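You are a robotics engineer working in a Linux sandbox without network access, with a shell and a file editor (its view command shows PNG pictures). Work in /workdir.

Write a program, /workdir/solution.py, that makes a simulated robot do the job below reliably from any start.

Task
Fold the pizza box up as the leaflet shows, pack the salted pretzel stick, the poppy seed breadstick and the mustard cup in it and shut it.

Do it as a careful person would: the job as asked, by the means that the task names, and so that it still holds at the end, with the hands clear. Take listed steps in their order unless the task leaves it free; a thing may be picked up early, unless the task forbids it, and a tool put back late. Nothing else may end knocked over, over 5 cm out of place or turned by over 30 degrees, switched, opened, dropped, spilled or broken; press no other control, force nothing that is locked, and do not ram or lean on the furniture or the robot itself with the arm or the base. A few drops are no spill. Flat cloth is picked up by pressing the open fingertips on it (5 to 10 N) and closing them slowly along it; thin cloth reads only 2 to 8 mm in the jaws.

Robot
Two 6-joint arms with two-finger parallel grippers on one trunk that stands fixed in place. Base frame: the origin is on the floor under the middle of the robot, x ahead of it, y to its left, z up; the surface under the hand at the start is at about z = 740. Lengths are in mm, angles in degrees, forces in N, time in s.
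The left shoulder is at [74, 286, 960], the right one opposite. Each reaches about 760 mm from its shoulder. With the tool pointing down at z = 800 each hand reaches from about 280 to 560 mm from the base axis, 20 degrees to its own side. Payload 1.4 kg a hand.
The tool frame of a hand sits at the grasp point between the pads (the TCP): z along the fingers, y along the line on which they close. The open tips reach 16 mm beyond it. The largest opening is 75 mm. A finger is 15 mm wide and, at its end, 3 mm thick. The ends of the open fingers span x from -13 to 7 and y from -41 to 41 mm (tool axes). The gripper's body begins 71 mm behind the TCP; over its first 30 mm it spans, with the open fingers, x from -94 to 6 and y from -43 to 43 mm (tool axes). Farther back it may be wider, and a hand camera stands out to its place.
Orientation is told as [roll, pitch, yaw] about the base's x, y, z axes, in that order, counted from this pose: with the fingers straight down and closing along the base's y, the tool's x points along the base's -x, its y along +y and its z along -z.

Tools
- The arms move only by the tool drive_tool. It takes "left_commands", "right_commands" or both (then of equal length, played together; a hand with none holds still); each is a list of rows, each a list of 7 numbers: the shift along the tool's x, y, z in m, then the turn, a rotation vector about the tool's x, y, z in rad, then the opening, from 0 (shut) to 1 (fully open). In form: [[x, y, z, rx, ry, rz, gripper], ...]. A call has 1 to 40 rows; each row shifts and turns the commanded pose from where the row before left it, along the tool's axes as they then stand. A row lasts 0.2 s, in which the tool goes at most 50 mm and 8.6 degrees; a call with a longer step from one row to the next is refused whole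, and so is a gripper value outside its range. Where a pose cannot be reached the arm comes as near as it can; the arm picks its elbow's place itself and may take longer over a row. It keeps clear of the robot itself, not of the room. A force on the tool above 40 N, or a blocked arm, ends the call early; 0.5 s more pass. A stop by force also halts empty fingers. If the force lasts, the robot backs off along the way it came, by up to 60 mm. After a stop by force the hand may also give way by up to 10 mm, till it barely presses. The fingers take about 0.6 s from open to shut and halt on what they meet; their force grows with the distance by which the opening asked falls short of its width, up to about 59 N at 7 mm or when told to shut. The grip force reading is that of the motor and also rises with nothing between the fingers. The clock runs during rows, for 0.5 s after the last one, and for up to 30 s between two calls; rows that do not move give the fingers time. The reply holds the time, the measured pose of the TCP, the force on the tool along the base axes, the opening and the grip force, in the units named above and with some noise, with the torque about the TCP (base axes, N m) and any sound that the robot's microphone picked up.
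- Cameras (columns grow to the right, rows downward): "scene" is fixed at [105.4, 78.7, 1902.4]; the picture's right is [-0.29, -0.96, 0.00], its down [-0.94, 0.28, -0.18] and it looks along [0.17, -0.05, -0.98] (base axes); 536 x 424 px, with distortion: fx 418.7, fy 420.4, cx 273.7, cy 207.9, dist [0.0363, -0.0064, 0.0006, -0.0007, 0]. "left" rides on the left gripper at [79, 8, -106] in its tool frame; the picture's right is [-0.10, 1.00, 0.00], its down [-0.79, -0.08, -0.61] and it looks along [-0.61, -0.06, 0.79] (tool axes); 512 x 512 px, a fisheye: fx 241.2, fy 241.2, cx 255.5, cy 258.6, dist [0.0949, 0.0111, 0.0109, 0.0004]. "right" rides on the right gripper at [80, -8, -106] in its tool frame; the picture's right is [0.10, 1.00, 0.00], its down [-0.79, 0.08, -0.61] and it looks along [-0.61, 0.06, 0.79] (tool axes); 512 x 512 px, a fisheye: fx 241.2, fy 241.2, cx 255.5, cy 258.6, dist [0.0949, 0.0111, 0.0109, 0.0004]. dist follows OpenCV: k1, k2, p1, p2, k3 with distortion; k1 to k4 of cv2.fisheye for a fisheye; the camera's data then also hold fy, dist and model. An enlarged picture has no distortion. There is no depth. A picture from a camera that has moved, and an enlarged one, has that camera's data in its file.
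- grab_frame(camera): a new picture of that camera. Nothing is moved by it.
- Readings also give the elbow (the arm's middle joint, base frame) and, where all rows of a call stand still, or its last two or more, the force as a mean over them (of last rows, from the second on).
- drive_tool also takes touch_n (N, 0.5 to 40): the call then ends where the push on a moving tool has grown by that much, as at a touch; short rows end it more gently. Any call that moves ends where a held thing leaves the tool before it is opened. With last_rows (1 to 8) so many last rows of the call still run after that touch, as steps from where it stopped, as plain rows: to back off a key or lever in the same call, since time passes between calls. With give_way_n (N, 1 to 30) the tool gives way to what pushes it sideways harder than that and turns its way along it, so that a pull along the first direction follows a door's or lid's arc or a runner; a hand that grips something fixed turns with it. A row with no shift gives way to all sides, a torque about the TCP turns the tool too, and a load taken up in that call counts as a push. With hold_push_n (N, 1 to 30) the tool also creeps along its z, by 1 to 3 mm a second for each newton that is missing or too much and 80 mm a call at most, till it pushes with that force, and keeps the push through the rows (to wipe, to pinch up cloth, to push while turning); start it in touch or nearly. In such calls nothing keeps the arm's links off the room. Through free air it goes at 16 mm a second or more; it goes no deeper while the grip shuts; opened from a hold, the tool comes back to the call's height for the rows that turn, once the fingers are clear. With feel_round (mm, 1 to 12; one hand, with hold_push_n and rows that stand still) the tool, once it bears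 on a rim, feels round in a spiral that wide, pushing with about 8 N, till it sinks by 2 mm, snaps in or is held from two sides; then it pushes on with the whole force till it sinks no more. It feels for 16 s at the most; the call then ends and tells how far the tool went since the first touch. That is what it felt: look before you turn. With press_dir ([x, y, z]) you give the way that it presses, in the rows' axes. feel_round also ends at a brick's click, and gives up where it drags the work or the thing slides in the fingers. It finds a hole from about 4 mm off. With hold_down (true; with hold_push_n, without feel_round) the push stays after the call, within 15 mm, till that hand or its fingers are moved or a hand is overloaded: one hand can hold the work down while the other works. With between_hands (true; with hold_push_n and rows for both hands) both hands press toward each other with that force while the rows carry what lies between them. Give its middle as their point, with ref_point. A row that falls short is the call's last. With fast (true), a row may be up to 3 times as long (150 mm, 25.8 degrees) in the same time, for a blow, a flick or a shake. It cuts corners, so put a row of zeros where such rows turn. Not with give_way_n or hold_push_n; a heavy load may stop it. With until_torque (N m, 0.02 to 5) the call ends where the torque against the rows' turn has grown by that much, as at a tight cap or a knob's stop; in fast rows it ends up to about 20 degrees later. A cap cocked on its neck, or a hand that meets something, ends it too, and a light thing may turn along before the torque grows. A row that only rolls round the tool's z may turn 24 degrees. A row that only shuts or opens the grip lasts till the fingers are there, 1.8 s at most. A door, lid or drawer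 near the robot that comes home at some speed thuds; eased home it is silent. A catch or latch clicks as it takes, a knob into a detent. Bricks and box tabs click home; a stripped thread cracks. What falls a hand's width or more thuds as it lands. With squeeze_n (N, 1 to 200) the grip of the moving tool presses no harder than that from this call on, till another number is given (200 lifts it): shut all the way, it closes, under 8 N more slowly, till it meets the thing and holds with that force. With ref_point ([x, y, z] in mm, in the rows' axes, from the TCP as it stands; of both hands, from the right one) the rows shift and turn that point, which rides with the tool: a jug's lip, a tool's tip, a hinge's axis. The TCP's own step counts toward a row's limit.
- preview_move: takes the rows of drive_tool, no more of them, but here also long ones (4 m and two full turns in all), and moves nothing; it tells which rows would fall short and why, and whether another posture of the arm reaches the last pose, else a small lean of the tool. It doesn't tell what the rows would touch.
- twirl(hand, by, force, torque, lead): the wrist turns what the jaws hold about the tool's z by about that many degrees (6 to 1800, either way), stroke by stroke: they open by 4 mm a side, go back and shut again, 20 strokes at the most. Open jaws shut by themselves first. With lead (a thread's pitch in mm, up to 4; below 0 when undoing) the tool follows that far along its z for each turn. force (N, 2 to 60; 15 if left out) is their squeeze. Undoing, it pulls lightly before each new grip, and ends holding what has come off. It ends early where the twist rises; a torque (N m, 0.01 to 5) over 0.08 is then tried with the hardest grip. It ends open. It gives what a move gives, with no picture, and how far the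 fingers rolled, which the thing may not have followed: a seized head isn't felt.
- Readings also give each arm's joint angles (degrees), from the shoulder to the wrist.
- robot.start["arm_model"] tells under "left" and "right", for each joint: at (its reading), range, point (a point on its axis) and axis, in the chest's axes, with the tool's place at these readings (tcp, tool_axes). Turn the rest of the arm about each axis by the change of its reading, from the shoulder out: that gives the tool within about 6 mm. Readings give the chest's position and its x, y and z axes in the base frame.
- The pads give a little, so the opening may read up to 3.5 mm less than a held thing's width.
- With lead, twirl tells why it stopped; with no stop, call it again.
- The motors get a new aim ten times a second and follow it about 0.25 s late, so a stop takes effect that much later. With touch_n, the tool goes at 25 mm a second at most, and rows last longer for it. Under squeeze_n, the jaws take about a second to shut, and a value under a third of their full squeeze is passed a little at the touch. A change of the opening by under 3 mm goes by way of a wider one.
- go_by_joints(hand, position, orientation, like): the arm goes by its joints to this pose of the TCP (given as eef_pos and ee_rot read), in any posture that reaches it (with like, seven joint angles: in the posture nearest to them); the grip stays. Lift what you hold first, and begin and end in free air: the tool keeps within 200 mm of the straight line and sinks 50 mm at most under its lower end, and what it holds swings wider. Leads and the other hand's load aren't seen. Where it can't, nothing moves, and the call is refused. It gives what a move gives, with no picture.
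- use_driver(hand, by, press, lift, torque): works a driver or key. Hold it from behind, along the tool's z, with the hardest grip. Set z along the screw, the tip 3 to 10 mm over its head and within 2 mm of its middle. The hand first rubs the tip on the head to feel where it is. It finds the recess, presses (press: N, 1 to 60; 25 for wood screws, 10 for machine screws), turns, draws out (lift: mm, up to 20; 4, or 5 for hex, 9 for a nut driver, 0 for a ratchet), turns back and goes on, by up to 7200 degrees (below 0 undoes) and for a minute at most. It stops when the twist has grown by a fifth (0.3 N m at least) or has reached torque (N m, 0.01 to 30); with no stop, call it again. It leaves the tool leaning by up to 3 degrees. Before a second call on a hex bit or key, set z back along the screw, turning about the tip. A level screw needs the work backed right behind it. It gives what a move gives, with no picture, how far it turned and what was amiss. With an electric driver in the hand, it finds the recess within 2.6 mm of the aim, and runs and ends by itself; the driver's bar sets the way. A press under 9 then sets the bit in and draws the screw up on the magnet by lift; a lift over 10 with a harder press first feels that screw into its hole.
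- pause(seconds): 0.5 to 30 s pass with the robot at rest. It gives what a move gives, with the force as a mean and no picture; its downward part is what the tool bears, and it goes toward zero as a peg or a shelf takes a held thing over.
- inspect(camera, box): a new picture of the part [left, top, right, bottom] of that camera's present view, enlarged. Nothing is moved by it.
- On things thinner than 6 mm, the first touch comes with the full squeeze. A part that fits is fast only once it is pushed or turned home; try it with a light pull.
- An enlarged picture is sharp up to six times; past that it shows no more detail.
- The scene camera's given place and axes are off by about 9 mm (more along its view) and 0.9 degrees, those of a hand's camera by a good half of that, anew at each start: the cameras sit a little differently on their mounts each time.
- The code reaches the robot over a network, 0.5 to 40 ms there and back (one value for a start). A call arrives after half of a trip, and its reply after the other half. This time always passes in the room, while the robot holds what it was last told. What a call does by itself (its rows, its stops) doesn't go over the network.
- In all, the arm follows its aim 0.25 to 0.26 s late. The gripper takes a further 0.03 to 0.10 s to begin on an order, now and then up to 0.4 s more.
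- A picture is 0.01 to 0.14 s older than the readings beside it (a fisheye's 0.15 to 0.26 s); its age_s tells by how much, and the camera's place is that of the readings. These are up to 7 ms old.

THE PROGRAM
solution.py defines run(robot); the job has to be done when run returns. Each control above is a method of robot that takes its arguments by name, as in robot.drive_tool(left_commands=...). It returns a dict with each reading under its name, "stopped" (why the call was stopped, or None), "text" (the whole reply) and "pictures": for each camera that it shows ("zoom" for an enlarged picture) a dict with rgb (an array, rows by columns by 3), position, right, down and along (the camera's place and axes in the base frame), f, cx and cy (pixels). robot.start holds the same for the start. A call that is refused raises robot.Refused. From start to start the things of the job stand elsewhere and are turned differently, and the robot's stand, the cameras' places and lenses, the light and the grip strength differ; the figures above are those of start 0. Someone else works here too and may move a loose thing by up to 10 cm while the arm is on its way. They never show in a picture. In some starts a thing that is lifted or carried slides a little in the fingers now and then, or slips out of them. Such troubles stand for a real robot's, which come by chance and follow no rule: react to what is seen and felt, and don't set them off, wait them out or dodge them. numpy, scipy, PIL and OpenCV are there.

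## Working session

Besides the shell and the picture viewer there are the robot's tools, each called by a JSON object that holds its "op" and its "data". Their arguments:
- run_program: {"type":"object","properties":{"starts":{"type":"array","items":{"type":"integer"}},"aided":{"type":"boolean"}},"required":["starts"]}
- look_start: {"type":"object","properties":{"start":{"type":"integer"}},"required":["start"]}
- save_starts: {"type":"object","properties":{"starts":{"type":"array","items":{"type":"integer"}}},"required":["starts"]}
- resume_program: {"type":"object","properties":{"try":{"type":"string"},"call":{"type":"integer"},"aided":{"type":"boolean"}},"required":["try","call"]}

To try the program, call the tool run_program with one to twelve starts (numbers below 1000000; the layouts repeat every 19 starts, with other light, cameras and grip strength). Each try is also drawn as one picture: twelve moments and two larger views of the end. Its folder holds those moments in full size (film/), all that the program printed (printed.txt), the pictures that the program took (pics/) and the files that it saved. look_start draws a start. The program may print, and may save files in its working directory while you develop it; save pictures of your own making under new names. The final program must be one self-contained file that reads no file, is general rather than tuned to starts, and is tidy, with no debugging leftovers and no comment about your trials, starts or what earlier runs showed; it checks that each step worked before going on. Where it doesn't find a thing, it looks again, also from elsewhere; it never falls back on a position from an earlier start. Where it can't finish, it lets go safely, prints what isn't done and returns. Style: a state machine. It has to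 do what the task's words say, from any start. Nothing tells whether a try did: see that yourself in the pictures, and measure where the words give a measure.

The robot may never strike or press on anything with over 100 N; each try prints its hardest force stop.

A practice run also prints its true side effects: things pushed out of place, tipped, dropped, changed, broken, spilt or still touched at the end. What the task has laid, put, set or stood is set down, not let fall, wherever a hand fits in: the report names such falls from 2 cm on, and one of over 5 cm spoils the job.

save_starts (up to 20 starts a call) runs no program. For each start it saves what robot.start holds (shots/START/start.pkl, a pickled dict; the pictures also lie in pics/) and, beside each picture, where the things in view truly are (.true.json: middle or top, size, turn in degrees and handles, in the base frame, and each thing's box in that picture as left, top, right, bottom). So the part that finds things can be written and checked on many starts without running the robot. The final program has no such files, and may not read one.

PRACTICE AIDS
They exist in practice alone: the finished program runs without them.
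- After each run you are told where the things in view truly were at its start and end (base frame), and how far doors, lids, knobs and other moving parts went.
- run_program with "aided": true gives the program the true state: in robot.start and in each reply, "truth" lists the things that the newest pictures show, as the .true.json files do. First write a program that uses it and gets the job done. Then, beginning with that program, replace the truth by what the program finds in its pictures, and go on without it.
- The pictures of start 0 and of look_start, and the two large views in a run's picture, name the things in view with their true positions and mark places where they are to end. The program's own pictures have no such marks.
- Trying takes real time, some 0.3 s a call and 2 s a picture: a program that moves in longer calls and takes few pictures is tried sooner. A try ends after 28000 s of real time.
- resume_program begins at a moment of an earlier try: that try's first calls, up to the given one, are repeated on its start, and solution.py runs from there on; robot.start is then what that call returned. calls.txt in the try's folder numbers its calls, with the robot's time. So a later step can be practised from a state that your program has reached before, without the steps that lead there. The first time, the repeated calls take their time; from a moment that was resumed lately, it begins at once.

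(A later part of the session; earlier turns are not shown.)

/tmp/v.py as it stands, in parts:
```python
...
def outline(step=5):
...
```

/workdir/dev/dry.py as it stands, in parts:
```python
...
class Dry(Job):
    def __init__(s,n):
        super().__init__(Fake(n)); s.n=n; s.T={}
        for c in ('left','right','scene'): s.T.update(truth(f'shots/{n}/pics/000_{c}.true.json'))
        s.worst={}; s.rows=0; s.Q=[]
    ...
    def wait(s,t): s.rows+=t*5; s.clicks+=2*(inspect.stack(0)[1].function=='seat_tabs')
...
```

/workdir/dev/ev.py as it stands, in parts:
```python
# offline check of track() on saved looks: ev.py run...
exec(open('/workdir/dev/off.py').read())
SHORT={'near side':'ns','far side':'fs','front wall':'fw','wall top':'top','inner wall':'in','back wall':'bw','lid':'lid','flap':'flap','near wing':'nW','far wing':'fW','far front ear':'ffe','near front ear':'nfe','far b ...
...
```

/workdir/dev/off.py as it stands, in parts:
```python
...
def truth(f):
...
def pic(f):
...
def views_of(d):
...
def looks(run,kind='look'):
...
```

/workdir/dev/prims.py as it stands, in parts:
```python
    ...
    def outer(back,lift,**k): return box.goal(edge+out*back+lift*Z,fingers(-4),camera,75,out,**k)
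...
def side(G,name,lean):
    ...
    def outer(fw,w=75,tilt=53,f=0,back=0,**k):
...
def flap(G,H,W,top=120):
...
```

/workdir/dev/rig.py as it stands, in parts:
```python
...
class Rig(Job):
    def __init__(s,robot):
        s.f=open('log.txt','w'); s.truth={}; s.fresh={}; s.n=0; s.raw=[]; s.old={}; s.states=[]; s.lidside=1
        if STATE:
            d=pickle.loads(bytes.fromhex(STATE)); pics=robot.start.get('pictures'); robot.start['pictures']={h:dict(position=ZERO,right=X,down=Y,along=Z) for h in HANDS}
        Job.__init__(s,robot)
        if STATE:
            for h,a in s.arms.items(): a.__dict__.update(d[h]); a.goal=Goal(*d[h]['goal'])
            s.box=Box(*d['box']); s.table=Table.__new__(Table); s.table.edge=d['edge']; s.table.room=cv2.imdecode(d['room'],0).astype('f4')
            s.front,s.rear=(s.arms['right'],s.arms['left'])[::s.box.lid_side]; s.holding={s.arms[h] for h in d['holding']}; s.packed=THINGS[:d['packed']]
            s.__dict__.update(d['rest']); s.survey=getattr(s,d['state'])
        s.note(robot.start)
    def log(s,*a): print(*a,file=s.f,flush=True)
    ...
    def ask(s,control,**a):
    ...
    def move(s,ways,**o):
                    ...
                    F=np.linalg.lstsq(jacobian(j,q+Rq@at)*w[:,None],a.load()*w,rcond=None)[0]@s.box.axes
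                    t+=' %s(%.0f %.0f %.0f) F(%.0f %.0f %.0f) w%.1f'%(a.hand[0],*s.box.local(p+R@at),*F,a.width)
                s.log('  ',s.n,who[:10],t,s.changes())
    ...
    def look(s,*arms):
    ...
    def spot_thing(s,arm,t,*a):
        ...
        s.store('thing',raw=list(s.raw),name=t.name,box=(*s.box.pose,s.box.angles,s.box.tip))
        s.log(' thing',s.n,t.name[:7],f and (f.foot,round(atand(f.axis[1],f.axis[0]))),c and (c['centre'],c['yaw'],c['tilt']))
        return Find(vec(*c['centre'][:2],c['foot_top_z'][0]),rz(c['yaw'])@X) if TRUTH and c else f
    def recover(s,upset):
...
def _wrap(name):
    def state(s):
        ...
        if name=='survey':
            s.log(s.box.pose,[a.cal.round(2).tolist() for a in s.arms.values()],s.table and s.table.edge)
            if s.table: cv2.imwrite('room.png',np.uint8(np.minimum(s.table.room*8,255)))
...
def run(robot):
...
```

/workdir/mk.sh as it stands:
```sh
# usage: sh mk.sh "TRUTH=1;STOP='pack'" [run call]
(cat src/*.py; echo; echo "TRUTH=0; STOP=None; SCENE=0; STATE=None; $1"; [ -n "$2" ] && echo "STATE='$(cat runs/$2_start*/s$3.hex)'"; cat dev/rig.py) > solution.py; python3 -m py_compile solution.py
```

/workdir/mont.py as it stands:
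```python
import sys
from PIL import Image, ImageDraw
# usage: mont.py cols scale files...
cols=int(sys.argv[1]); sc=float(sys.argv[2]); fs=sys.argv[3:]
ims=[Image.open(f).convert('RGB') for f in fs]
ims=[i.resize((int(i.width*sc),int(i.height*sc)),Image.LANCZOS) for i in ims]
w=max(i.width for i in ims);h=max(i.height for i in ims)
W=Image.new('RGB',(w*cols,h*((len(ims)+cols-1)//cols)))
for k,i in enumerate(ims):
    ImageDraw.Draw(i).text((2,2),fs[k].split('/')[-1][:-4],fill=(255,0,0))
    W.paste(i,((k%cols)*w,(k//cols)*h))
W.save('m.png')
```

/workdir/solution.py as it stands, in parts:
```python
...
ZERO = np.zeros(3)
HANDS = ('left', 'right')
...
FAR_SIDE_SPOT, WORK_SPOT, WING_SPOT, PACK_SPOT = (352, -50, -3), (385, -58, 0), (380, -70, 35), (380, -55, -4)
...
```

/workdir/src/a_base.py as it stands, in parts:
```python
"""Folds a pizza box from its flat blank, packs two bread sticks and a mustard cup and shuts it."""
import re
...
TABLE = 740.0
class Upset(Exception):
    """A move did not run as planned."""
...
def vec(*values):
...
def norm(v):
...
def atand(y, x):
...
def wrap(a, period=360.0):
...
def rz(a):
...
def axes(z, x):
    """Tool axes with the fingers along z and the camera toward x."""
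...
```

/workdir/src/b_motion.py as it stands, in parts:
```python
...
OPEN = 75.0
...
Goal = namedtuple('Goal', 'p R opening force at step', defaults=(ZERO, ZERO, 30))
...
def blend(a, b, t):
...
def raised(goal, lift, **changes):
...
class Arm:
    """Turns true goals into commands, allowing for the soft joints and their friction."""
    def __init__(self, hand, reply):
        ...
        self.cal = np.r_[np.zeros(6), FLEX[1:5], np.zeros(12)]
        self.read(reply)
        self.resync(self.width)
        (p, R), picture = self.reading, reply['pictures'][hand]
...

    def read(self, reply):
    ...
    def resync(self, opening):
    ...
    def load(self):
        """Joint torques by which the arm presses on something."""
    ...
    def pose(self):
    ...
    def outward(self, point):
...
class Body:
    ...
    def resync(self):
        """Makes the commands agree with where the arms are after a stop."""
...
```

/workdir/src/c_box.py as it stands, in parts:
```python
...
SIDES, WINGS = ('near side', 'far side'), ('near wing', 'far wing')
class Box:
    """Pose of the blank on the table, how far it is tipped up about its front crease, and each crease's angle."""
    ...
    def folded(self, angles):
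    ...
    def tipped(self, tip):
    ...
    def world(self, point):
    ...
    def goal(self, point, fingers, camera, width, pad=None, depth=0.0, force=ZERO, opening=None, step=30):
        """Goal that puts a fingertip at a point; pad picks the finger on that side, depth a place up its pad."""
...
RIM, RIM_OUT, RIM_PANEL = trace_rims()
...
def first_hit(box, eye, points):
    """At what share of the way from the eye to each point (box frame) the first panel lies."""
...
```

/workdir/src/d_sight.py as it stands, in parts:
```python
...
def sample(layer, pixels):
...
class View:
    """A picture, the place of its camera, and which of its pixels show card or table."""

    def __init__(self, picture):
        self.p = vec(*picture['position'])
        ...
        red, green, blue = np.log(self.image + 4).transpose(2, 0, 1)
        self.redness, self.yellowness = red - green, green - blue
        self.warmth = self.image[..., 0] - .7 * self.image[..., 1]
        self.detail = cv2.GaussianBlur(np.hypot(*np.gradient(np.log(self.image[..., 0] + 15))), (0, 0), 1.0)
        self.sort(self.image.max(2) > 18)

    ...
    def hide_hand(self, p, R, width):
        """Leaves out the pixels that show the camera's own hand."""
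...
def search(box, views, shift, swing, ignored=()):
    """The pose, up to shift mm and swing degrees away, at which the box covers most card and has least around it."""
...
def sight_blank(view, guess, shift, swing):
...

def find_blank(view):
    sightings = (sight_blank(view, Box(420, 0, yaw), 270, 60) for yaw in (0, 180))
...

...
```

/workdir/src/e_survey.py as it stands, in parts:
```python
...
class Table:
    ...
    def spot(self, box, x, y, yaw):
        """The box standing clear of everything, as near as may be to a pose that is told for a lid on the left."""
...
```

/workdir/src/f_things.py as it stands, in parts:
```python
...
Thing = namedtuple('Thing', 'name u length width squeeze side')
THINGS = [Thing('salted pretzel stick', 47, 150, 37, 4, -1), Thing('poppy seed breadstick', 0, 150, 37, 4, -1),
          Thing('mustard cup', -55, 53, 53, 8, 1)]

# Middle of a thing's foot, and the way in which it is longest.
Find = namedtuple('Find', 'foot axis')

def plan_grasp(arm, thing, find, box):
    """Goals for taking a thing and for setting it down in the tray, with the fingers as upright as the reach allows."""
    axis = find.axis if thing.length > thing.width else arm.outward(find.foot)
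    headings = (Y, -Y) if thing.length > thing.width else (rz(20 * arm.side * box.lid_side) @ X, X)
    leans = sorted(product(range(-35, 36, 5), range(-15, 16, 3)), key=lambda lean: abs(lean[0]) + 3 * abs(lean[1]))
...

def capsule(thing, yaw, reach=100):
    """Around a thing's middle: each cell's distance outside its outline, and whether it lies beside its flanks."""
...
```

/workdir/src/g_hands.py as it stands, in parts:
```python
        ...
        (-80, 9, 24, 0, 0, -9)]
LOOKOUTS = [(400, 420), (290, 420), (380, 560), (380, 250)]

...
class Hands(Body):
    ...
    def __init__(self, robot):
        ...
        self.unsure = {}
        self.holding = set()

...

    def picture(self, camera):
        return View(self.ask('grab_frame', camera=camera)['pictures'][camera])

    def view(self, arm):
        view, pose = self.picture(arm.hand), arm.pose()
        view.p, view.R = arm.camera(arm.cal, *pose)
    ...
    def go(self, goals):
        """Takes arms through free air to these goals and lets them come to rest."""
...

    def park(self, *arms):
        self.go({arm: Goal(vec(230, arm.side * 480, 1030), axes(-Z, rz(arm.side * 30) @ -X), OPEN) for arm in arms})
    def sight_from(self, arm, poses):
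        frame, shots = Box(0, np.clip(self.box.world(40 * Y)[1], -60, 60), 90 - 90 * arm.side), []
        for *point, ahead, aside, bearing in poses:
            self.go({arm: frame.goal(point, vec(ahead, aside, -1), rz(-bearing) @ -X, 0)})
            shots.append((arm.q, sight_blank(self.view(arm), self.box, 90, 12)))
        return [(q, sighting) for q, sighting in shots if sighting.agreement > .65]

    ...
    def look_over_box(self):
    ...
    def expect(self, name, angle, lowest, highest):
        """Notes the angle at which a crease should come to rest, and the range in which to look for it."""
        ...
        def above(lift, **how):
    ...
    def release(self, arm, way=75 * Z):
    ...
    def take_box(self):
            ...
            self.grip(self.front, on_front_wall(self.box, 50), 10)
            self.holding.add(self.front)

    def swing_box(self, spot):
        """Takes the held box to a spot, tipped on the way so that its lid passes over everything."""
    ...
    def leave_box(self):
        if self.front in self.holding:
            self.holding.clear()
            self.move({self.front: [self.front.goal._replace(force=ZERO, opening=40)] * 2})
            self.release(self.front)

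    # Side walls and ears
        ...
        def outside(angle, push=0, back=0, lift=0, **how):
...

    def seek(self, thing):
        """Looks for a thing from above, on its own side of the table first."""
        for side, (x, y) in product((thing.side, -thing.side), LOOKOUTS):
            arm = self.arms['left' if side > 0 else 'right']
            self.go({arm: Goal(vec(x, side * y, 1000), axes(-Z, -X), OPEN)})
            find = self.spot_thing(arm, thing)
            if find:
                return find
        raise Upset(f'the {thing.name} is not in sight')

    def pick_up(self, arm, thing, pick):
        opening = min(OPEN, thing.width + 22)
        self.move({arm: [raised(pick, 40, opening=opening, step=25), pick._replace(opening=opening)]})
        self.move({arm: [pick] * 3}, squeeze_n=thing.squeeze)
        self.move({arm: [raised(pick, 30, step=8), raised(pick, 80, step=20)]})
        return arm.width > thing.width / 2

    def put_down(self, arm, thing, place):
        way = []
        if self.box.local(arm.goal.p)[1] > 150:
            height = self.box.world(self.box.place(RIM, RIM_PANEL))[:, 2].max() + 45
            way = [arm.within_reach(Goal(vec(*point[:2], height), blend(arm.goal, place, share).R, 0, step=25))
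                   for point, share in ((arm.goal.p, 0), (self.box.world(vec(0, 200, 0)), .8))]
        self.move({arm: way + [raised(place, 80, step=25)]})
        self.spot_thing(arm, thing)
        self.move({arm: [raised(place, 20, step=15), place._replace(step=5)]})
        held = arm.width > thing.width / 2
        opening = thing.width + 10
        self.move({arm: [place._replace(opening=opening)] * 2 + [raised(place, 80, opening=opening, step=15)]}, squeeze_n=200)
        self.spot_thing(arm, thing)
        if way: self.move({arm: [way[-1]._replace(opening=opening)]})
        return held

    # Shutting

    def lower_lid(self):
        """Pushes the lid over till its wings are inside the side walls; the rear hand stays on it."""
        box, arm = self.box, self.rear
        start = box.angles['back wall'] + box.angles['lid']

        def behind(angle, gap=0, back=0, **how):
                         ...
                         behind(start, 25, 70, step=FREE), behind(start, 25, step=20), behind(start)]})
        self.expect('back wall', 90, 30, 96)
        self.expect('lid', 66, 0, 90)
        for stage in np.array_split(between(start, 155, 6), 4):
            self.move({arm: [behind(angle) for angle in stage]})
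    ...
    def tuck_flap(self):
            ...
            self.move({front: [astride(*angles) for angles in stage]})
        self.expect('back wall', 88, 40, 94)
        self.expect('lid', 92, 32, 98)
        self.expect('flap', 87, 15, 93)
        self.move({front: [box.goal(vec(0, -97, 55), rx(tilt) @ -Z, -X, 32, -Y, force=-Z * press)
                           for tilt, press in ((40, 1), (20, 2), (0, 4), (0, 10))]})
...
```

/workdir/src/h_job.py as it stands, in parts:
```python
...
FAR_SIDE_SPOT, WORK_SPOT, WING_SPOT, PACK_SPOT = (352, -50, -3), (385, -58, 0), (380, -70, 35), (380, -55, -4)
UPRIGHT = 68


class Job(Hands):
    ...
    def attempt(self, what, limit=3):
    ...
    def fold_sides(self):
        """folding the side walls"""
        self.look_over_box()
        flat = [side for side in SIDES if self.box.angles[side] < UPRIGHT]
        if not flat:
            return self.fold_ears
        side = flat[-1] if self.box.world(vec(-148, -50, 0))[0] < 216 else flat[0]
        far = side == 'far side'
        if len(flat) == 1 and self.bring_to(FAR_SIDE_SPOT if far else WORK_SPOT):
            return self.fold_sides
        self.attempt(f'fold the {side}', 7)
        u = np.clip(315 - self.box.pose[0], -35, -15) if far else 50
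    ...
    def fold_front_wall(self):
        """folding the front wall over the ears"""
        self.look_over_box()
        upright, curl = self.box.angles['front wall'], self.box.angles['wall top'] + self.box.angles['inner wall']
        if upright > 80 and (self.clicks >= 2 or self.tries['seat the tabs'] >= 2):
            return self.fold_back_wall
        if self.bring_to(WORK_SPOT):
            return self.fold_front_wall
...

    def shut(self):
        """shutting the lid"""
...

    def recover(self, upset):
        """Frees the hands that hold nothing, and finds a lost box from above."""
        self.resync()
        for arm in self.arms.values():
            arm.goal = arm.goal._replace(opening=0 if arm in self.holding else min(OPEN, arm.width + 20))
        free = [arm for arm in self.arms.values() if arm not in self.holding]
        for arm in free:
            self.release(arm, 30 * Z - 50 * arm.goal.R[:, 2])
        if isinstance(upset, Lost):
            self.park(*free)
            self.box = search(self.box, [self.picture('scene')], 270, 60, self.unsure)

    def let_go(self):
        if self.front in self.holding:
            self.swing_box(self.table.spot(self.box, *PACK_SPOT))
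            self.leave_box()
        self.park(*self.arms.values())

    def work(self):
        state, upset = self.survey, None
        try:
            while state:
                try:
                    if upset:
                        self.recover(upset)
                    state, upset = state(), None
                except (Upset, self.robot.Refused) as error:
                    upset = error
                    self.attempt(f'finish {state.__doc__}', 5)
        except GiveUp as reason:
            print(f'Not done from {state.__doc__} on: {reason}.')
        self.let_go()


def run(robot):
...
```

View /workdir/m.png

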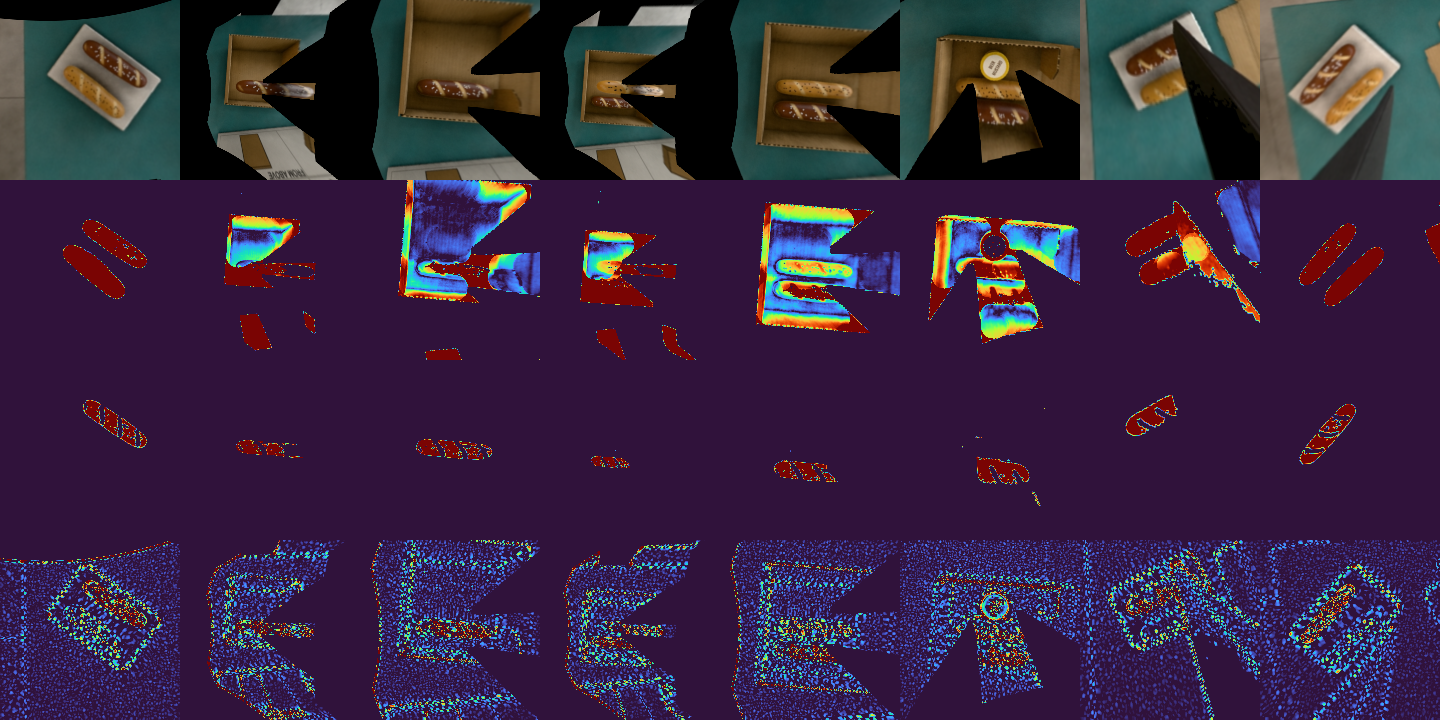

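```bash
cd /workdir && python3 - <<'E'
s=open('src/f_things.py').read()
s=s[:s.index('def capsule')]+'''def outside(thing, yaw):
    """Map, in cells of 2 mm, of the distance outside a thing's outline."""
    along, across, _ = np.tensordot(rz(-yaw), np.mgrid[-90:91:2, -90:91:2, 0:1][..., 0], 1)
    return np.hypot(np.maximum(abs(along) - (thing.length - thing.width) / 2, 0), across) - thing.width / 2


def mean_over(layer, cells):
    return cv2.filter2D(np.float32(layer), -1, np.float32(cells / cells.sum()), borderType=cv2.BORDER_CONSTANT)


def morphed(layer, how, size):
    return cv2.morphologyEx(np.float32(layer), how, cv2.getStructuringElement(cv2.MORPH_ELLIPSE, (size, size)))


def rate_stick(view, pixels, thing, seen, on_card):
    """For each heading, a map of how much each place looks like the middle of this stick."""
    brown = seen * sample(view.redness - .5 * np.clip(view.yellowness, .3, .9) > .12, pixels)
    brown = morphed(morphed(brown, cv2.MORPH_OPEN, 2), cv2.MORPH_CLOSE, 11)
    light = np.where(seen, np.log(sample(view.image[..., 0], pixels) + 15), 6)
    bright = seen * (morphed(light, cv2.MORPH_TOPHAT, 25) > .25)
    crust = np.maximum(brown, sample(view.card, pixels) * np.where(on_card, bright * (thing is POPPY), seen)) + .15 * ~seen
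    for yaw in range(0, 180, 2):
        distance = outside(thing, yaw)
        kind = (mean_over(brown, distance < -3) > .3) == (thing is PRETZEL)
        yield yaw, kind * (mean_over(crust, distance < 0) - mean_over(crust, abs(distance - 4) < 4))


def rate_cup(view, pixels, thing, seen, _):
    """A map of how much each place looks like the middle of a white label in a yellow ring."""
    yellow = seen * sample(view.yellowness - 3 * abs(view.redness - .05) > .25, pixels)
    white = seen * sample((abs(view.redness) < .2) & (abs(view.yellowness) < .4), pixels)
    distance = outside(thing, 0)
    ring, label = abs(distance + 2.5) < 2, distance < -5
    yield 0, np.minimum(mean_over(morphed(yellow, cv2.MORPH_DILATE, 3), ring), mean_over(white, label))


def find_thing(view, thing, box):
    """Where a view shows a thing on the table, on the board or in the tray; None if it does not."""
    height = (30 if thing is CUP else 14) * Z
    grid = np.moveaxis(np.mgrid[-340:340:2, -340:340:2, 0:1][..., 0], 0, -1) + vec(*view.p[:2], TABLE + 6) + height
    pixels, local = view.pixels(grid), box.local(grid)
    share = first_hit(box, box.local(view.p), local)
    in_tray = (abs(local[..., :2]).max(2) < 92) & (share > 1)
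    seen = (sample(view.seen, pixels) > .9) & (in_tray | (morphed(np.isfinite(share), cv2.MORPH_DILATE, 9) == 0))
    rates = (rate_cup if thing is CUP else rate_stick)(view, pixels, thing, seen, in_tray)
    score, cell, yaw = max((rate.max(), np.unravel_index(rate.argmax(), rate.shape), yaw) for yaw, rate in rates)
    SCORES.append(score)
    if score < .5:
        return None
    on_table = mean_over(sample(view.table, pixels), abs(outside(thing, yaw) - 8) < 4)[cell] > .5
    level = TABLE + (3 if in_tray[cell] else 0 if on_table else BOARD)
    ray = grid[cell] - view.p
    return Find(view.p + ray * (level + height[2] - view.p[2]) / ray[2] - height, rz(yaw) @ X)


SCORES = []
'''
s=s.replace('''THINGS = [Thing('salted pretzel stick', 47, 150, 37, 4, -1), Thing('poppy seed breadstick', 0, 150, 37, 4, -1),
          Thing('mustard cup', -55, 53, 53, 8, 1)]
''','''PRETZEL = Thing('salted pretzel stick', 50, 150, 37, 4, -1)
POPPY = Thing('poppy seed breadstick', 1, 150, 37, 4, -1)
CUP = Thing('mustard cup', -55, 53, 53, 8, 1)
THINGS = PRETZEL, POPPY, CUP
BOARD = 12
''').replace('find.axis if thing.length > thing.width else arm.outward(find.foot)','arm.outward(find.foot) if thing is CUP else find.axis').replace('(Y, -Y) if thing.length > thing.width else (rz(20 * arm.side * box.lid_side) @ X, X)','(rz(20 * arm.side * box.lid_side) @ X, X) if thing is CUP else (Y, -Y)')
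open('src/f_things.py','w').write(s+'\n\n')
E
cat > dev/th.py <<'E'
# offline check of find_thing: th.py run... | shots
exec(open('/workdir/dev/off.py').read())
def test(tag,v,T,box):
    out=tag
    for t in THINGS:
        c=T.get(t.name); f=find_thing(v,t,box); s=SCORES[-1]
        if f and c and norm(f.foot[:2]-c['centre'][:2])<45:
            e=f.foot-(*c['centre'][:2],c['foot_top_z'][0]); out+=' | %s %.2f (%3.0f %3.0f %3.0f %3.0f)'%(t.name[:3],s,*e,wrap(atand(f.axis[1],f.axis[0])-c['yaw'],180)*(t.length>60))
        else: out+=' | %s %.2f %17s'%('BAD' if f else '---',s,f.foot.round() if f else '')
    print(re.sub(' +',' ',out))
for a in sys.argv[1:]:
    if a=='shots':
        for i in range(19):
            b=truth(f'/workdir/shots/{i}/pics/000_scene.true.json')['pizza box']
            for h in 'right',:
                f=f'/workdir/shots/{i}/pics/000_{h}.png'; st=pickle.load(open(f'/workdir/shots/{i}/start.pkl','rb')); v=View(pic(f)); v.hide_hand(*Arm(h,st).reading,75)
                test('%2d%s'%(i,h[0]),v,truth(f[:-3]+'true.json'),Box(*b['centre'][:2],b['yaw']))
    else:
        for d in looks(a,'thing'): test('%d %s'%(d['n'],d['name'][:3]),views_of(d)[0],d['truth'],Box(*d['box']))
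E
time python3 dev/th.py 080_start12 shots
```

```text
502 sal | sal 0.92 ( 3 6 0 1) | pop 0.76 ( 2 8 0 0) | --- 0.13 
505 sal | sal 0.90 ( 1 3 0 1) | pop 0.64 ( -1 3 0 0) | --- 0.12 
514 sal | sal 0.66 ( -5 20 -77 0) | BAD 0.52 [634. -54. 752.] | --- 0.04 
519 sal | sal 0.80 ( -0 9 0 2) | BAD 0.53 [636. -58. 752.] | --- 0.20 
529 pop | --- 0.00 | pop 0.87 ( 3 7 0 0) | --- 0.14 
532 pop | --- 0.00 | pop 0.88 ( 2 5 0 0) | --- 0.20 
541 pop | sal 0.65 ( -2 10 0 2) | BAD 0.52 [622. 126. 752.] | --- 0.20 
546 pop | sal 0.64 ( -1 10 0 0) | pop 0.76 ( -3 9 0 2) | --- 0.19 
556 mus | --- 0.00 | --- 0.32 | mus 0.76 ( -4 6 0 0)
559 mus | --- 0.00 | --- 0.10 | mus 0.90 ( -8 6 0 0)
568 mus | --- 0.00 | --- 0.24 | mus 0.57 ( 33 9 -81 0)
573 mus | sal 0.52 ( -6 9 0 -4) | pop 0.54 ( -3 6 0 2) | mus 0.92 ( -4 4 0 0)
 0r | --- -0.00 | BAD 0.53 [ 69. -413. 752.] | --- 0.26 
 1r | --- 0.45 | --- 0.49 | --- 0.13 
 2r | sal 0.54 (-13 -21 0 5) | --- 0.49 | --- 0.25 
 3r | sal 0.68 (-16 11 0 -3) | pop 0.69 (-12 8 0 -2) | --- 0.08 
 4r | sal 0.50 ( 1 28 0 59) | pop 0.62 ( -1 -12 0 2) | --- 0.44 
 5r | BAD 0.65 [ 443. -435. 752.] | BAD 0.66 [ 87. -364. 752.] | --- 0.05 
 6r | sal 0.53 ( 18 -0 0 5) | pop 0.55 ( 10 -12 0 -4) | --- 0.09 
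 7r | sal 0.78 ( -8 2 0 1) | pop 0.74 ( -8 -1 0 2) | --- 0.13 
 8r | --- 0.34 | --- 0.36 | --- 0.48 
 9r | --- 0.48 | BAD 0.52 [ 94. -422. 752.] | --- 0.43 
10r | --- 0.00 | BAD 0.56 [ 79. -405. 752.] | --- 0.00 
11r | sal 0.86 ( 21 1 0 5) | pop 0.68 ( 9 8 0 6) | --- 0.16 
12r | sal 0.71 ( 17 -11 0 7) | pop 0.54 ( 24 -15 0 4) | --- 0.08 
13r | --- 0.46 | BAD 0.63 [ 313. -262. 752.] | --- 0.48 
14r | sal 0.86 (-18 5 0 -5) | pop 0.87 (-16 -1 0 -4) | --- 0.06 
15r | sal 0.61 ( -4 18 0 -3) | pop 0.64 (-10 15 0 -6) | --- 0.04 
16r | --- 0.45 | pop 0.86 (-25 -1 0 -3) | --- 0.13 
17r | sal 0.55 (-32 20 0 28) | pop 0.59 (-32 -10 0 -7) | --- 0.31 
18r | sal 0.74 ( -2 16 0 2) | --- 0.22 | BAD 0.57 [ 217. -187. 752.]
real	1m10.016s
user	1m9.758s
sys	0m0.539s
```

```bash
cd /workdir && python3 mont.py 4 0.62 shots/{0,4,5,8,9,10,13,18}/pics/000_right.png
```

```text
(no output)
```

View /workdir/m.png

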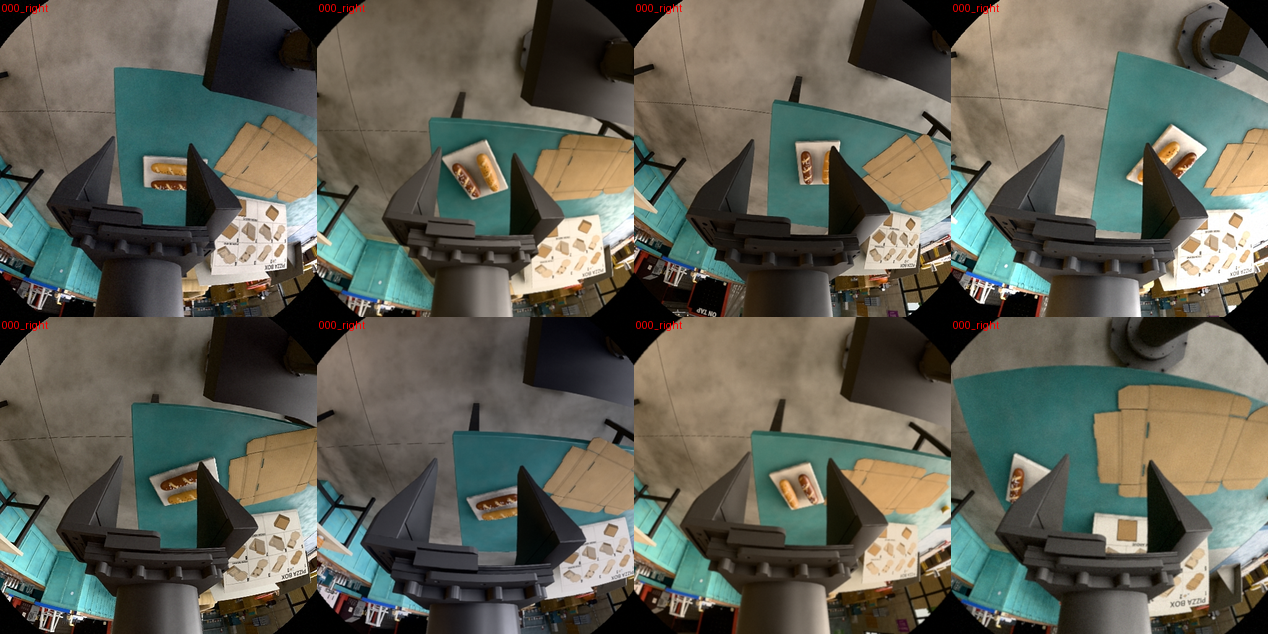

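```bash
cd /workdir && cat > /tmp/t1.py <<'E'
exec(open('/workdir/dev/off.py').read())
np.set_printoptions(precision=2)
for i in range(19):
    out='%2d'%i
    for h in 'left','right':
        f=f'/workdir/shots/{i}/pics/000_{h}.png'; v=View(pic(f))
        b=truth(f'/workdir/shots/{i}/pics/000_scene.true.json')['pizza box']; box=Box(*b['centre'][:2],b['yaw'])
        st=pickle.load(open(f'/workdir/shots/{i}/start.pkl','rb')); v.hide_hand(*Arm(h,st).reading,75)
        m=np.where(v.seen&(v.redness>-.15),v.image.min(2),0); m=cv2.erode(m,np.ones((3,3))); w=m>np.percentile(m,99)
        n=v.seen&(v.redness>-.12)&(v.redness+v.yellowness<.42)&(v.image[...,1]>60)
        px=v.pixels(box.world(np.mgrid[-70:70:5,-70:300:5,3:4].reshape(3,-1).T)); ok=sample(v.seen,px)>.9
        out+=' | W %.2f %.2f %3d N %.2f %.2f C %.2f %.2f'%(np.median(v.redness[w]),np.median(v.yellowness[w]),np.median(v.image[...,0][w]),np.median(v.redness[n]),np.median(v.yellowness[n]),np.median(sample(v.redness,px)[ok]),np.median(sample(v.yellowness,px)[ok]))
    print(out.replace('0.','.'))
E
python3 /tmp/t1.py
```

```text
 0 | W -.03 -.10 185 N .06 .02 C .23 .30 | W .02 .01 237 N .09 .09 C .21 .30
 1 | W -.02 -.05 222 N .02 .03 C .25 .40 | W .08 .08 237 N .12 .14 C .27 .41
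 2 | W -.02 -.04 173 N .09 .11 C .25 .40 | W .01 .03 221 N .09 .13 C .24 .38
 3 | W -.03 .02 201 N -.04 .01 C .13 .32 | W .03 .05 206 N .06 .12 C .21 .37
 4 | W .05 .09 213 N .05 .10 C .21 .39 | W -.01 .04 246 N .10 .16 C .22 .38
 5 | W -.03 -.01 197 N -.01 .05 C .16 .32 | W -.02 .02 213 N .11 .14 C .22 .37
 6 | W -.06 -.07 191 N -.00 .03 C .17 .31 | W -.02 .03 188 N .00 .08 C .15 .32
 7 | W .05 .07 219 N .05 .07 C .23 .39 | W .00 .03 226 N .09 .13 C .24 .40
 8 | W -.01 .01 194 N -.00 .05 C .15 .28 | W -.00 .00 254 N .09 .13 C .21 .34
 9 | W .04 .07 206 N .05 .09 C .22 .37 | W .03 .06 223 N .08 .13 C .20 .35
10 | W .03 .04 214 N .01 .04 C .16 .28 | W .02 -.01 215 N .08 .06 C .18 .25
11 | W -.08 -.08 194 N .03 .06 C .19 .33 | W .04 .06 219 N .09 .12 C .22 .36
12 | W .03 .05 175 N .02 .06 C .22 .39 | W -.03 -.00 186 N .07 .13 C .19 .35
13 | W -.03 -.01 240 N .06 .12 C .21 .37 | W -.01 .07 222 N .13 .20 C .25 .40
14 | W -.03 .02 212 N .02 .11 C .14 .31 | W .00 .04 217 N .04 .11 C .18 .36
15 | W .02 -.02 173 N .12 .12 C .29 .41 | W .06 .08 181 N .10 .14 C .26 .40
16 | W -.07 -.08 185 N .02 .04 C .19 .32 | W -.07 -.09 186 N .02 .06 C .17 .29
17 | W .08 .11 254 N .10 .13 C .27 .45 | W .07 .13 253 N .10 .14 C .27 .46
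18 | W .05 .09 227 N .04 .09 C .21 .38 | W -.04 .01 212 N .04 .12 C .19 .36
```

```bash
cd /workdir && cat > dev/ed.py <<'E'
def rep(f,*pairs):
    import glob
    f=glob.glob('/workdir/src/%s_*.py'%f)[0] if len(f)==1 else f
    s=open(f).read()
    for a,b in zip(pairs[::2],pairs[1::2]):
        assert s.count(a)==1,(s.count(a),a)
        s=s.replace(a,b)
    open(f,'w').write(s)
def cut(f,a,b,new):
    import glob
    f=glob.glob('/workdir/src/%s_*.py'%f)[0] if len(f)==1 else f
    s=open(f).read(); assert s.count(a)==1,(s.count(a),a); i=s.index(a); j=s.index(b,i+1) if b else len(s)
    open(f,'w').write(s[:i]+new+s[j:])
E
python3 - <<'E'
exec(open('/workdir/dev/ed.py').read())
rep('d','def __init__(self, picture):','def __init__(self, picture, cast=(0, 0)):',
'red - green, green - blue\n','red - green - cast[0], green - blue - cast[1]\n',
"        self.detail = cv2.GaussianBlur(np.hypot(*np.gradient(np.log(self.image[..., 0] + 15))), (0, 0), 1.0)\n","",
'''def find_blank(view):''','''def colour_cast(view, blank):
    """By how much the flat blank looks redder and yellower than card does in white light."""
    pixels = view.pixels(blank.world(np.mgrid[-60:60:5, -70:300:5, 3:4].reshape(3, -1).T))
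    colours = sample(np.dstack([view.redness, view.yellowness]), pixels)[sample(view.seen, pixels) > .9]
    return np.median(np.vstack([colours - (.21, .36), (0, 0)]), axis=0)


def find_blank(view):''')
rep('b',"        self.read(reply)\n        self.resync(self.width)","        self.cast = np.zeros(2)\n        self.read(reply)\n        self.resync(self.width)")
rep('g','''    def picture(self, camera):
        return View(self.ask('grab_frame', camera=camera)['pictures'][camera])''','''    def picture(self, camera, cast=(0, 0)):
        return View(self.ask('grab_frame', camera=camera)['pictures'][camera], cast)''',
'self.picture(arm.hand), arm.pose()','self.picture(arm.hand, arm.cast), arm.pose()',
"90 - 90 * arm.side), []\n","90 - 90 * arm.side), []\n        casts = []\n",
"            shots.append((arm.q, sight_blank(self.view(arm), self.box, 90, 12)))\n",
"""            view = self.view(arm)
            shots.append((arm.q, sight_blank(view, self.box, 90, 12)))
            casts.append(arm.cast + colour_cast(view, self.box))
            arm.cast = np.median(casts, axis=0)
""",
"LOOKOUTS = [(400, 420), (290, 420), (380, 560), (380, 250)]","LOOKOUTS = [(340, 420), (260, 330), (420, 520), (440, 300), (260, 560)]",
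"self.holding = set()","self.holding = {}",
"self.holding.add(self.front)","self.holding[self.front] = 'box'",
"""        if self.front in self.holding:
            self.holding.clear()
            self.move({self.front: [self.front.goal._replace(force=ZERO, opening=40)] * 2})
            self.release(self.front)
""","""        self.holding.clear()
        self.move({self.front: [self.front.goal._replace(force=ZERO, opening=40)] * 2})
        self.release(self.front)
""")
cut('g','    def seek(self, thing):','    # Shutting','''    def seek(self, thing):
        """Looks for a thing from above: on its own side of the table, in the tray, and on the other side."""
        own, other = (self.arms[hand] for hand in HANDS[::thing.side])
        places = [(arm, vec(x, arm.side * y, 1000)) for arm in (own, other) for x, y in LOOKOUTS]
        places.insert(2, (own, self.box.world(vec(0, -20, 170))))
        for arm, place in places:
            self.go({arm: Goal(place, axes(-Z, -X), OPEN)})
            find = self.spot_thing(arm, thing)
            if find:
                return arm, find
        raise Upset(f'the {thing.name} is not in sight')

    def pick_up(self, arm, thing, find):
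        """Closes in on a thing until two looks agree on its place, and lifts it."""
        pick = plan_grasp(arm, thing, find, self.box)[0]
        self.go({arm: raised(pick, 150, opening=OPEN)})
        for lift in 90, 60, 90, 60, 90, 60:
            self.go({arm: raised(pick, lift, opening=OPEN)})
            before, find = find, self.spot_thing(arm, thing)
            if not find:
                return
            pick, place = plan_grasp(arm, thing, find, self.box)
            if lift < 90 and norm(find.foot - before.foot) < 10:
                break
        opening = thing.width + (10 if in_tray(self.box, find.foot) else 22)
        self.move({arm: [raised(pick, 45, opening=opening), pick._replace(opening=opening)]})
        self.move({arm: [pick] * 3}, squeeze_n=thing.squeeze)
        if thing.width - 14 < arm.width < thing.width + 5:
            self.holding[arm] = Load(thing, pick, place, self.box)
            self.move({arm: [raised(pick, 30, step=8), raised(pick, 70, step=20)]})
        else:
            self.open_and_rise(arm, pick, opening)

    def open_and_rise(self, arm, goal, opening):
        self.holding.pop(arm, None)
        self.move({arm: [goal._replace(opening=opening)] * 3})
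        self.move({arm: [raised(goal, 80, opening=opening, step=15), raised(goal, 90, opening=OPEN)]}, squeeze_n=200)

    def pass_over_lid(self, arm, goal):
        """Goes to a goal at its height or, where the lid is in the way, over the lid."""
        start = arm.goal
        height = max(start.p[2], goal.p[2])
        if max(self.box.local(start.p)[1], self.box.local(goal.p)[1]) > 150:
            height = self.box.world(self.box.place(RIM, RIM_PANEL))[:, 2].max() + 50
        way = [raised(end, height - end.p[2], step=25) for end in (start, blend(start, goal, .7), goal)]
        self.move({arm: [*map(arm.within_reach, way), goal._replace(step=25)]})

    def put_down(self, arm):
        """Sets the held thing down at its place in the tray; tells whether it lies there."""
        thing, _, place, planned = self.holding[arm]

        def over_place(lift, **how):
            p, R = self.box.world(planned.local(place.p)), self.box.axes @ planned.axes.T @ place.R
            return Goal(p + lift * Z, R, 0, **how)

        self.pass_over_lid(arm, over_place(80))
        self.wait(.5)
        self.look(arm)
        self.move({arm: [over_place(80), over_place(20, step=15), over_place(0, step=5)]})
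        held = arm.width > thing.width / 2
        self.open_and_rise(arm, over_place(0), thing.width + 10)
        find = self.spot_thing(arm, thing)
        return held and (not find or well_placed(thing, find, self.box))

''')
rep('f','''

def plan_grasp''','''# A held thing, the goals for taking it and setting it down, and the box that these were planned for.
Load = namedtuple('Load', 'thing pick place box')


def in_tray(box, points):
    return abs(box.local(points)[..., :2]).max(-1) < 92


def well_placed(thing, find, box):
    """Whether a thing lies in the tray with room left for the other things, the wings and the flap."""
    ends = box.local(find.foot + np.outer((-.5, .5), find.axis) * (thing.length - thing.width))
    return (abs(ends[:, :2] - (thing.u, 2)) < (12, 72)).all()


def plan_grasp''',
'''    pixels, local = view.pixels(grid), box.local(grid)
    share = first_hit(box, box.local(view.p), local)
    in_tray = (abs(local[..., :2]).max(2) < 92) & (share > 1)
    seen = (sample(view.seen, pixels) > .9) & (in_tray | (morphed(np.isfinite(share), cv2.MORPH_DILATE, 9) == 0))
    rates = (rate_cup if thing is CUP else rate_stick)(view, pixels, thing, seen, in_tray)
''','''    pixels, share = view.pixels(grid), first_hit(box, box.local(view.p), box.local(grid))
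    on_card = in_tray(box, grid) & (share > 1)
    beside_box = (morphed(np.isfinite(share), cv2.MORPH_DILATE, 9) == 0) & (grid[..., 0] > 120)
    seen = (sample(view.seen, pixels) > .9) & (on_card | beside_box)
    rates = (rate_cup if thing is CUP else rate_stick)(view, pixels, thing, seen, on_card)
''','3 if in_tray[cell]','3 if on_card[cell]','if score < .5:','if score < (.5 if on_card[cell] else .6):',
'''    crust = np.maximum(brown, sample(view.card, pixels) * np.where(on_card, bright * (thing is POPPY), seen)) + .15 * ~seen
''','''    golden = sample(view.card * np.clip((view.redness + view.yellowness - .35) / .3, 0, 1), pixels)
    crust = np.maximum(brown, golden * np.where(on_card, bright * (thing is POPPY), seen)) + .15 * ~seen
''')
cut('h','''        self.look_over_box()
        self.park(*self.arms.values())
        find = self.seek''','    def shut','''        self.look_over_box()
        self.park(*self.free_arms())
        if not self.holding:
            self.pick_up(*self.seek(thing), thing)
        if self.holding and self.put_down(*self.holding):
            self.packed.append(thing)
        return self.pack

''')
rep('g','def pick_up(self, arm, thing, find):','def pick_up(self, arm, find, thing):',
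'    def park(self, *arms):','''    def free_arms(self):
        return [arm for arm in self.arms.values() if arm not in self.holding]

    def park(self, *arms):''',
"        self.expect('back wall', 90, 30, 96)\n        self.expect('lid', 66, 0, 90)\n","        self.box = box.folded({'back wall': 90})\n        self.expect('lid', 66, 0, 90)\n",
"""        self.expect('back wall', 88, 40, 94)
        self.expect('lid', 92, 32, 98)
        self.expect('flap', 87, 15, 93)
""","""        self.box = box.folded({'back wall': 88})
        self.expect('lid', 92, 32, 98)
        self.expect('flap', 87, 15, 93)
""")
cut('h','    def recover(self','    def work','''    def recover(self, upset):
        """Frees the hands that hold nothing, and finds a lost box from above."""
        self.resync()
        for arm in self.arms.values():
            if arm.width < 3:
                self.holding.pop(arm, None)
            arm.goal = arm.goal._replace(opening=0 if arm in self.holding else min(OPEN, arm.width + 20))
        if 'box' not in self.holding.values():
            self.box = self.box.tipped(0)
        for arm in self.free_arms():
            self.move({arm: [arm.goal] * 2})
            self.release(arm, (30 * Z - 50 * arm.goal.R[:, 2]) * (arm.goal.p[2] < 960))
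        if isinstance(upset, Lost):
            self.park(*self.free_arms())
            self.box = search(self.box, [self.picture('scene')], 270, 60, self.unsure)

    def let_go(self):
        """Sets down whatever is still held and takes the hands clear."""
        for arm, load in list(self.holding.items()):
            if load == 'box':
                self.swing_box(self.table.spot(self.box, *PACK_SPOT))
                self.leave_box()
            else:
                self.pass_over_lid(arm, raised(load.pick, 70))
                self.move({arm: [load.pick._replace(step=6)]})
                self.open_and_rise(arm, load.pick, load.thing.width + 10)
        self.park(*self.arms.values())

''')
cut('h','    def work','def run','''    def work(self):
        state, upset = self.survey, None
        while state:
            try:
                if upset:
                    self.attempt(f'finish {state.__doc__}', 5)
                    self.recover(upset)
                state, upset = state(), None
            except (Upset, self.robot.Refused) as error:
                upset = error
            except GiveUp as reason:
                print(f'Not done from {state.__doc__} on: {reason}.')
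                state = None if state == self.let_go else self.let_go


''')
rep('h','"""Sets down whatever is still held and takes the hands clear."""','"""setting down what is held and taking the hands clear"""',
"> 174:\n            return None","> 174:\n            return self.let_go",
'''        """folding the front wall over the ears"""
''','''        """folding the front wall over the ears"""
        if self.clicks >= 2:
            self.box, self.unsure = self.box.folded(LOCKED), {}
            return self.fold_back_wall
''',
"""        if upright > 80 and (self.clicks >= 2 or self.tries['seat the tabs'] >= 2):
            return self.fold_back_wall
""","",
"UPRIGHT = 68\n","""UPRIGHT = 68
LOCKED = dict.fromkeys([*SIDES, 'near front ear', 'far front ear', 'front wall', 'wall top', 'inner wall'], 89.5)
""")
rep('dev/rig.py',"s.holding={s.arms[h] for h in d['holding']}","s.holding={s.arms[h]:'box' for h in d['holding']}","s.packed=THINGS[:d['packed']]","s.packed=list(THINGS[:d['packed']])",
"w%.1f'%(a.hand[0],*s.box.local(p+R@at),*F,a.width)","w%.1f/%.0f'%(a.hand[0],*s.box.local(p+R@at),*F,a.width,s.reply[a.hand+'_grasp_force'])",
"s.log(' thing',s.n,t.name[:7],","s.log(' thing',s.n,t.name[:7],'%.2f'%SCORES[-1],",
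"s.table and s.table.edge)","s.table and s.table.edge,[a.cast*100 for a in s.arms.values()])")
E
python3 dev/th.py 080_start12; cat dev/dry.py
```

```text
502 sal | sal 0.92 ( 3 6 0 1) | pop 0.82 ( 2 8 0 0) | --- 0.13 
505 sal | sal 0.88 ( 1 3 0 1) | pop 0.70 ( -1 5 0 0) | --- 0.12 
514 sal | sal 0.66 ( -5 20 -77 0) | --- 0.52 | --- 0.04 
519 sal | sal 0.80 ( -0 9 0 2) | --- 0.52 | --- 0.20 
529 pop | --- 0.00 | pop 0.89 ( 3 7 0 0) | --- 0.14 
532 pop | --- 0.00 | pop 0.87 ( 2 5 0 0) | --- 0.20 
541 pop | sal 0.65 ( -2 10 0 2) | --- 0.51 | --- 0.20 
546 pop | sal 0.64 ( -1 10 0 0) | pop 0.73 ( -3 9 0 2) | --- 0.19 
556 mus | --- 0.00 | --- 0.32 | mus 0.76 ( -4 6 0 0)
559 mus | --- 0.00 | --- 0.10 | mus 0.90 ( -8 6 0 0)
568 mus | --- 0.00 | --- 0.24 | mus 0.57 ( 33 9 -81 0)
573 mus | sal 0.52 ( -6 9 0 -4) | pop 0.54 ( -3 6 0 2) | mus 0.92 ( -4 4 0 0)
# kinematic dry run of the job on all layouts
exec(open('/workdir/dev/off.py').read())
import inspect
class Fake:
    class Refused(Exception): pass
    def __init__(s,n): s.start=pickle.load(open(f'shots/{n}/start.pkl','rb'))
class Dry(Job):
    def __init__(s,n):
        super().__init__(Fake(n)); s.n=n; s.T={}
        for c in ('left','right','scene'): s.T.update(truth(f'shots/{n}/pics/000_{c}.true.json'))
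        s.worst={}; s.rows=0; s.Q=[]
    def move(s,ways,**o):
        who=[f.function for f in inspect.stack(0)[1:4] if f.function not in('go','grip','<dictcomp>')][0]; n=0
        for arm,goals in ways.items():
            for g in goals:
                q,r=arm.aim(g); k=who+' '+arm.hand[0]; s.Q.append((who,arm.hand,g))
                if r<s.worst.get(k,(1,))[0]: s.worst[k]=(round(r),q.round().astype(int).tolist())
            try: n=max(n,len(arm.path(goals)))
            except Upset: arm.goal=goals[-1]
            arm.q=arm.q_command=arm.q_wanted=arm.aim(arm.goal._replace(force=ZERO))[0]
            arm.width=arm.goal.opening or {'pinch_up':70,'take_box':8.6,'pick_up':40,'put_down':40}.get(who,2.1)
        s.rows+=n+2.5
    def wait(s,t): s.rows+=t*5; s.clicks+=2*(inspect.stack(0)[1].function=='seat_tabs')
    def look(s,*a): s.unsure={}
    def view(s,a): pass
    def spot_thing(s,arm,t):
        c=s.T[t.name]; return Find(vec(*c['centre'][:2],c['foot_top_z'][0]),rz(c['yaw'])@X)
    def survey(s):
        t=s.T['pizza box']; s.box=Box(*t['centre'][:2],t['yaw']); l,r=s.arms.values(); s.front,s.rear=(r,l)[::s.box.lid_side]
        global sight_blank
        real=sight_blank; sight_blank=lambda *a:Sighting(0,0,1)
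        for a in l,r: s.sight_from(a,SURVEY)
        sight_blank=real
        S=[sight_blank(View(p),s.box,90,12) for p in s.robot.start['pictures'].values()]
        s.table=Table(s.box,S)
        if not MAP: s.table.room[:]=99; s.table.edge=0
        return s.fold_sides
MAP=0
if __name__=='__main__':
  for n in map(int,sys.argv[1:]) if sys.argv[1:] else range(19):
    d=Dry(n); d.work(); print(n,round(d.rows/5),d.worst)
```

```bash
cd /workdir && python3 - <<'E'
exec(open('/workdir/dev/ed.py').read())
rep('dev/dry.py',"        c=s.T[t.name];","        if inspect.stack(0)[1].function=='put_down': return None\n        c=s.T[t.name];","MAP=0\n","MAP=0; colour_cast=lambda *a:0\n")
E
time python3 dev/dry.py 0 3 7 9 12 17 2>&1 | cut -c1-400; sh mk.sh "TRUTH=0;SCENE=1"
```

```text
0 612 {'sight_from r': (0, [11, -14, 115, 63, 19, 118])}
3 589 {}
7 598 {}
9 609 {}
12 607 {}
17 609 {}
real	0m23.105s
user	0m23.539s
sys	0m0.311s
```

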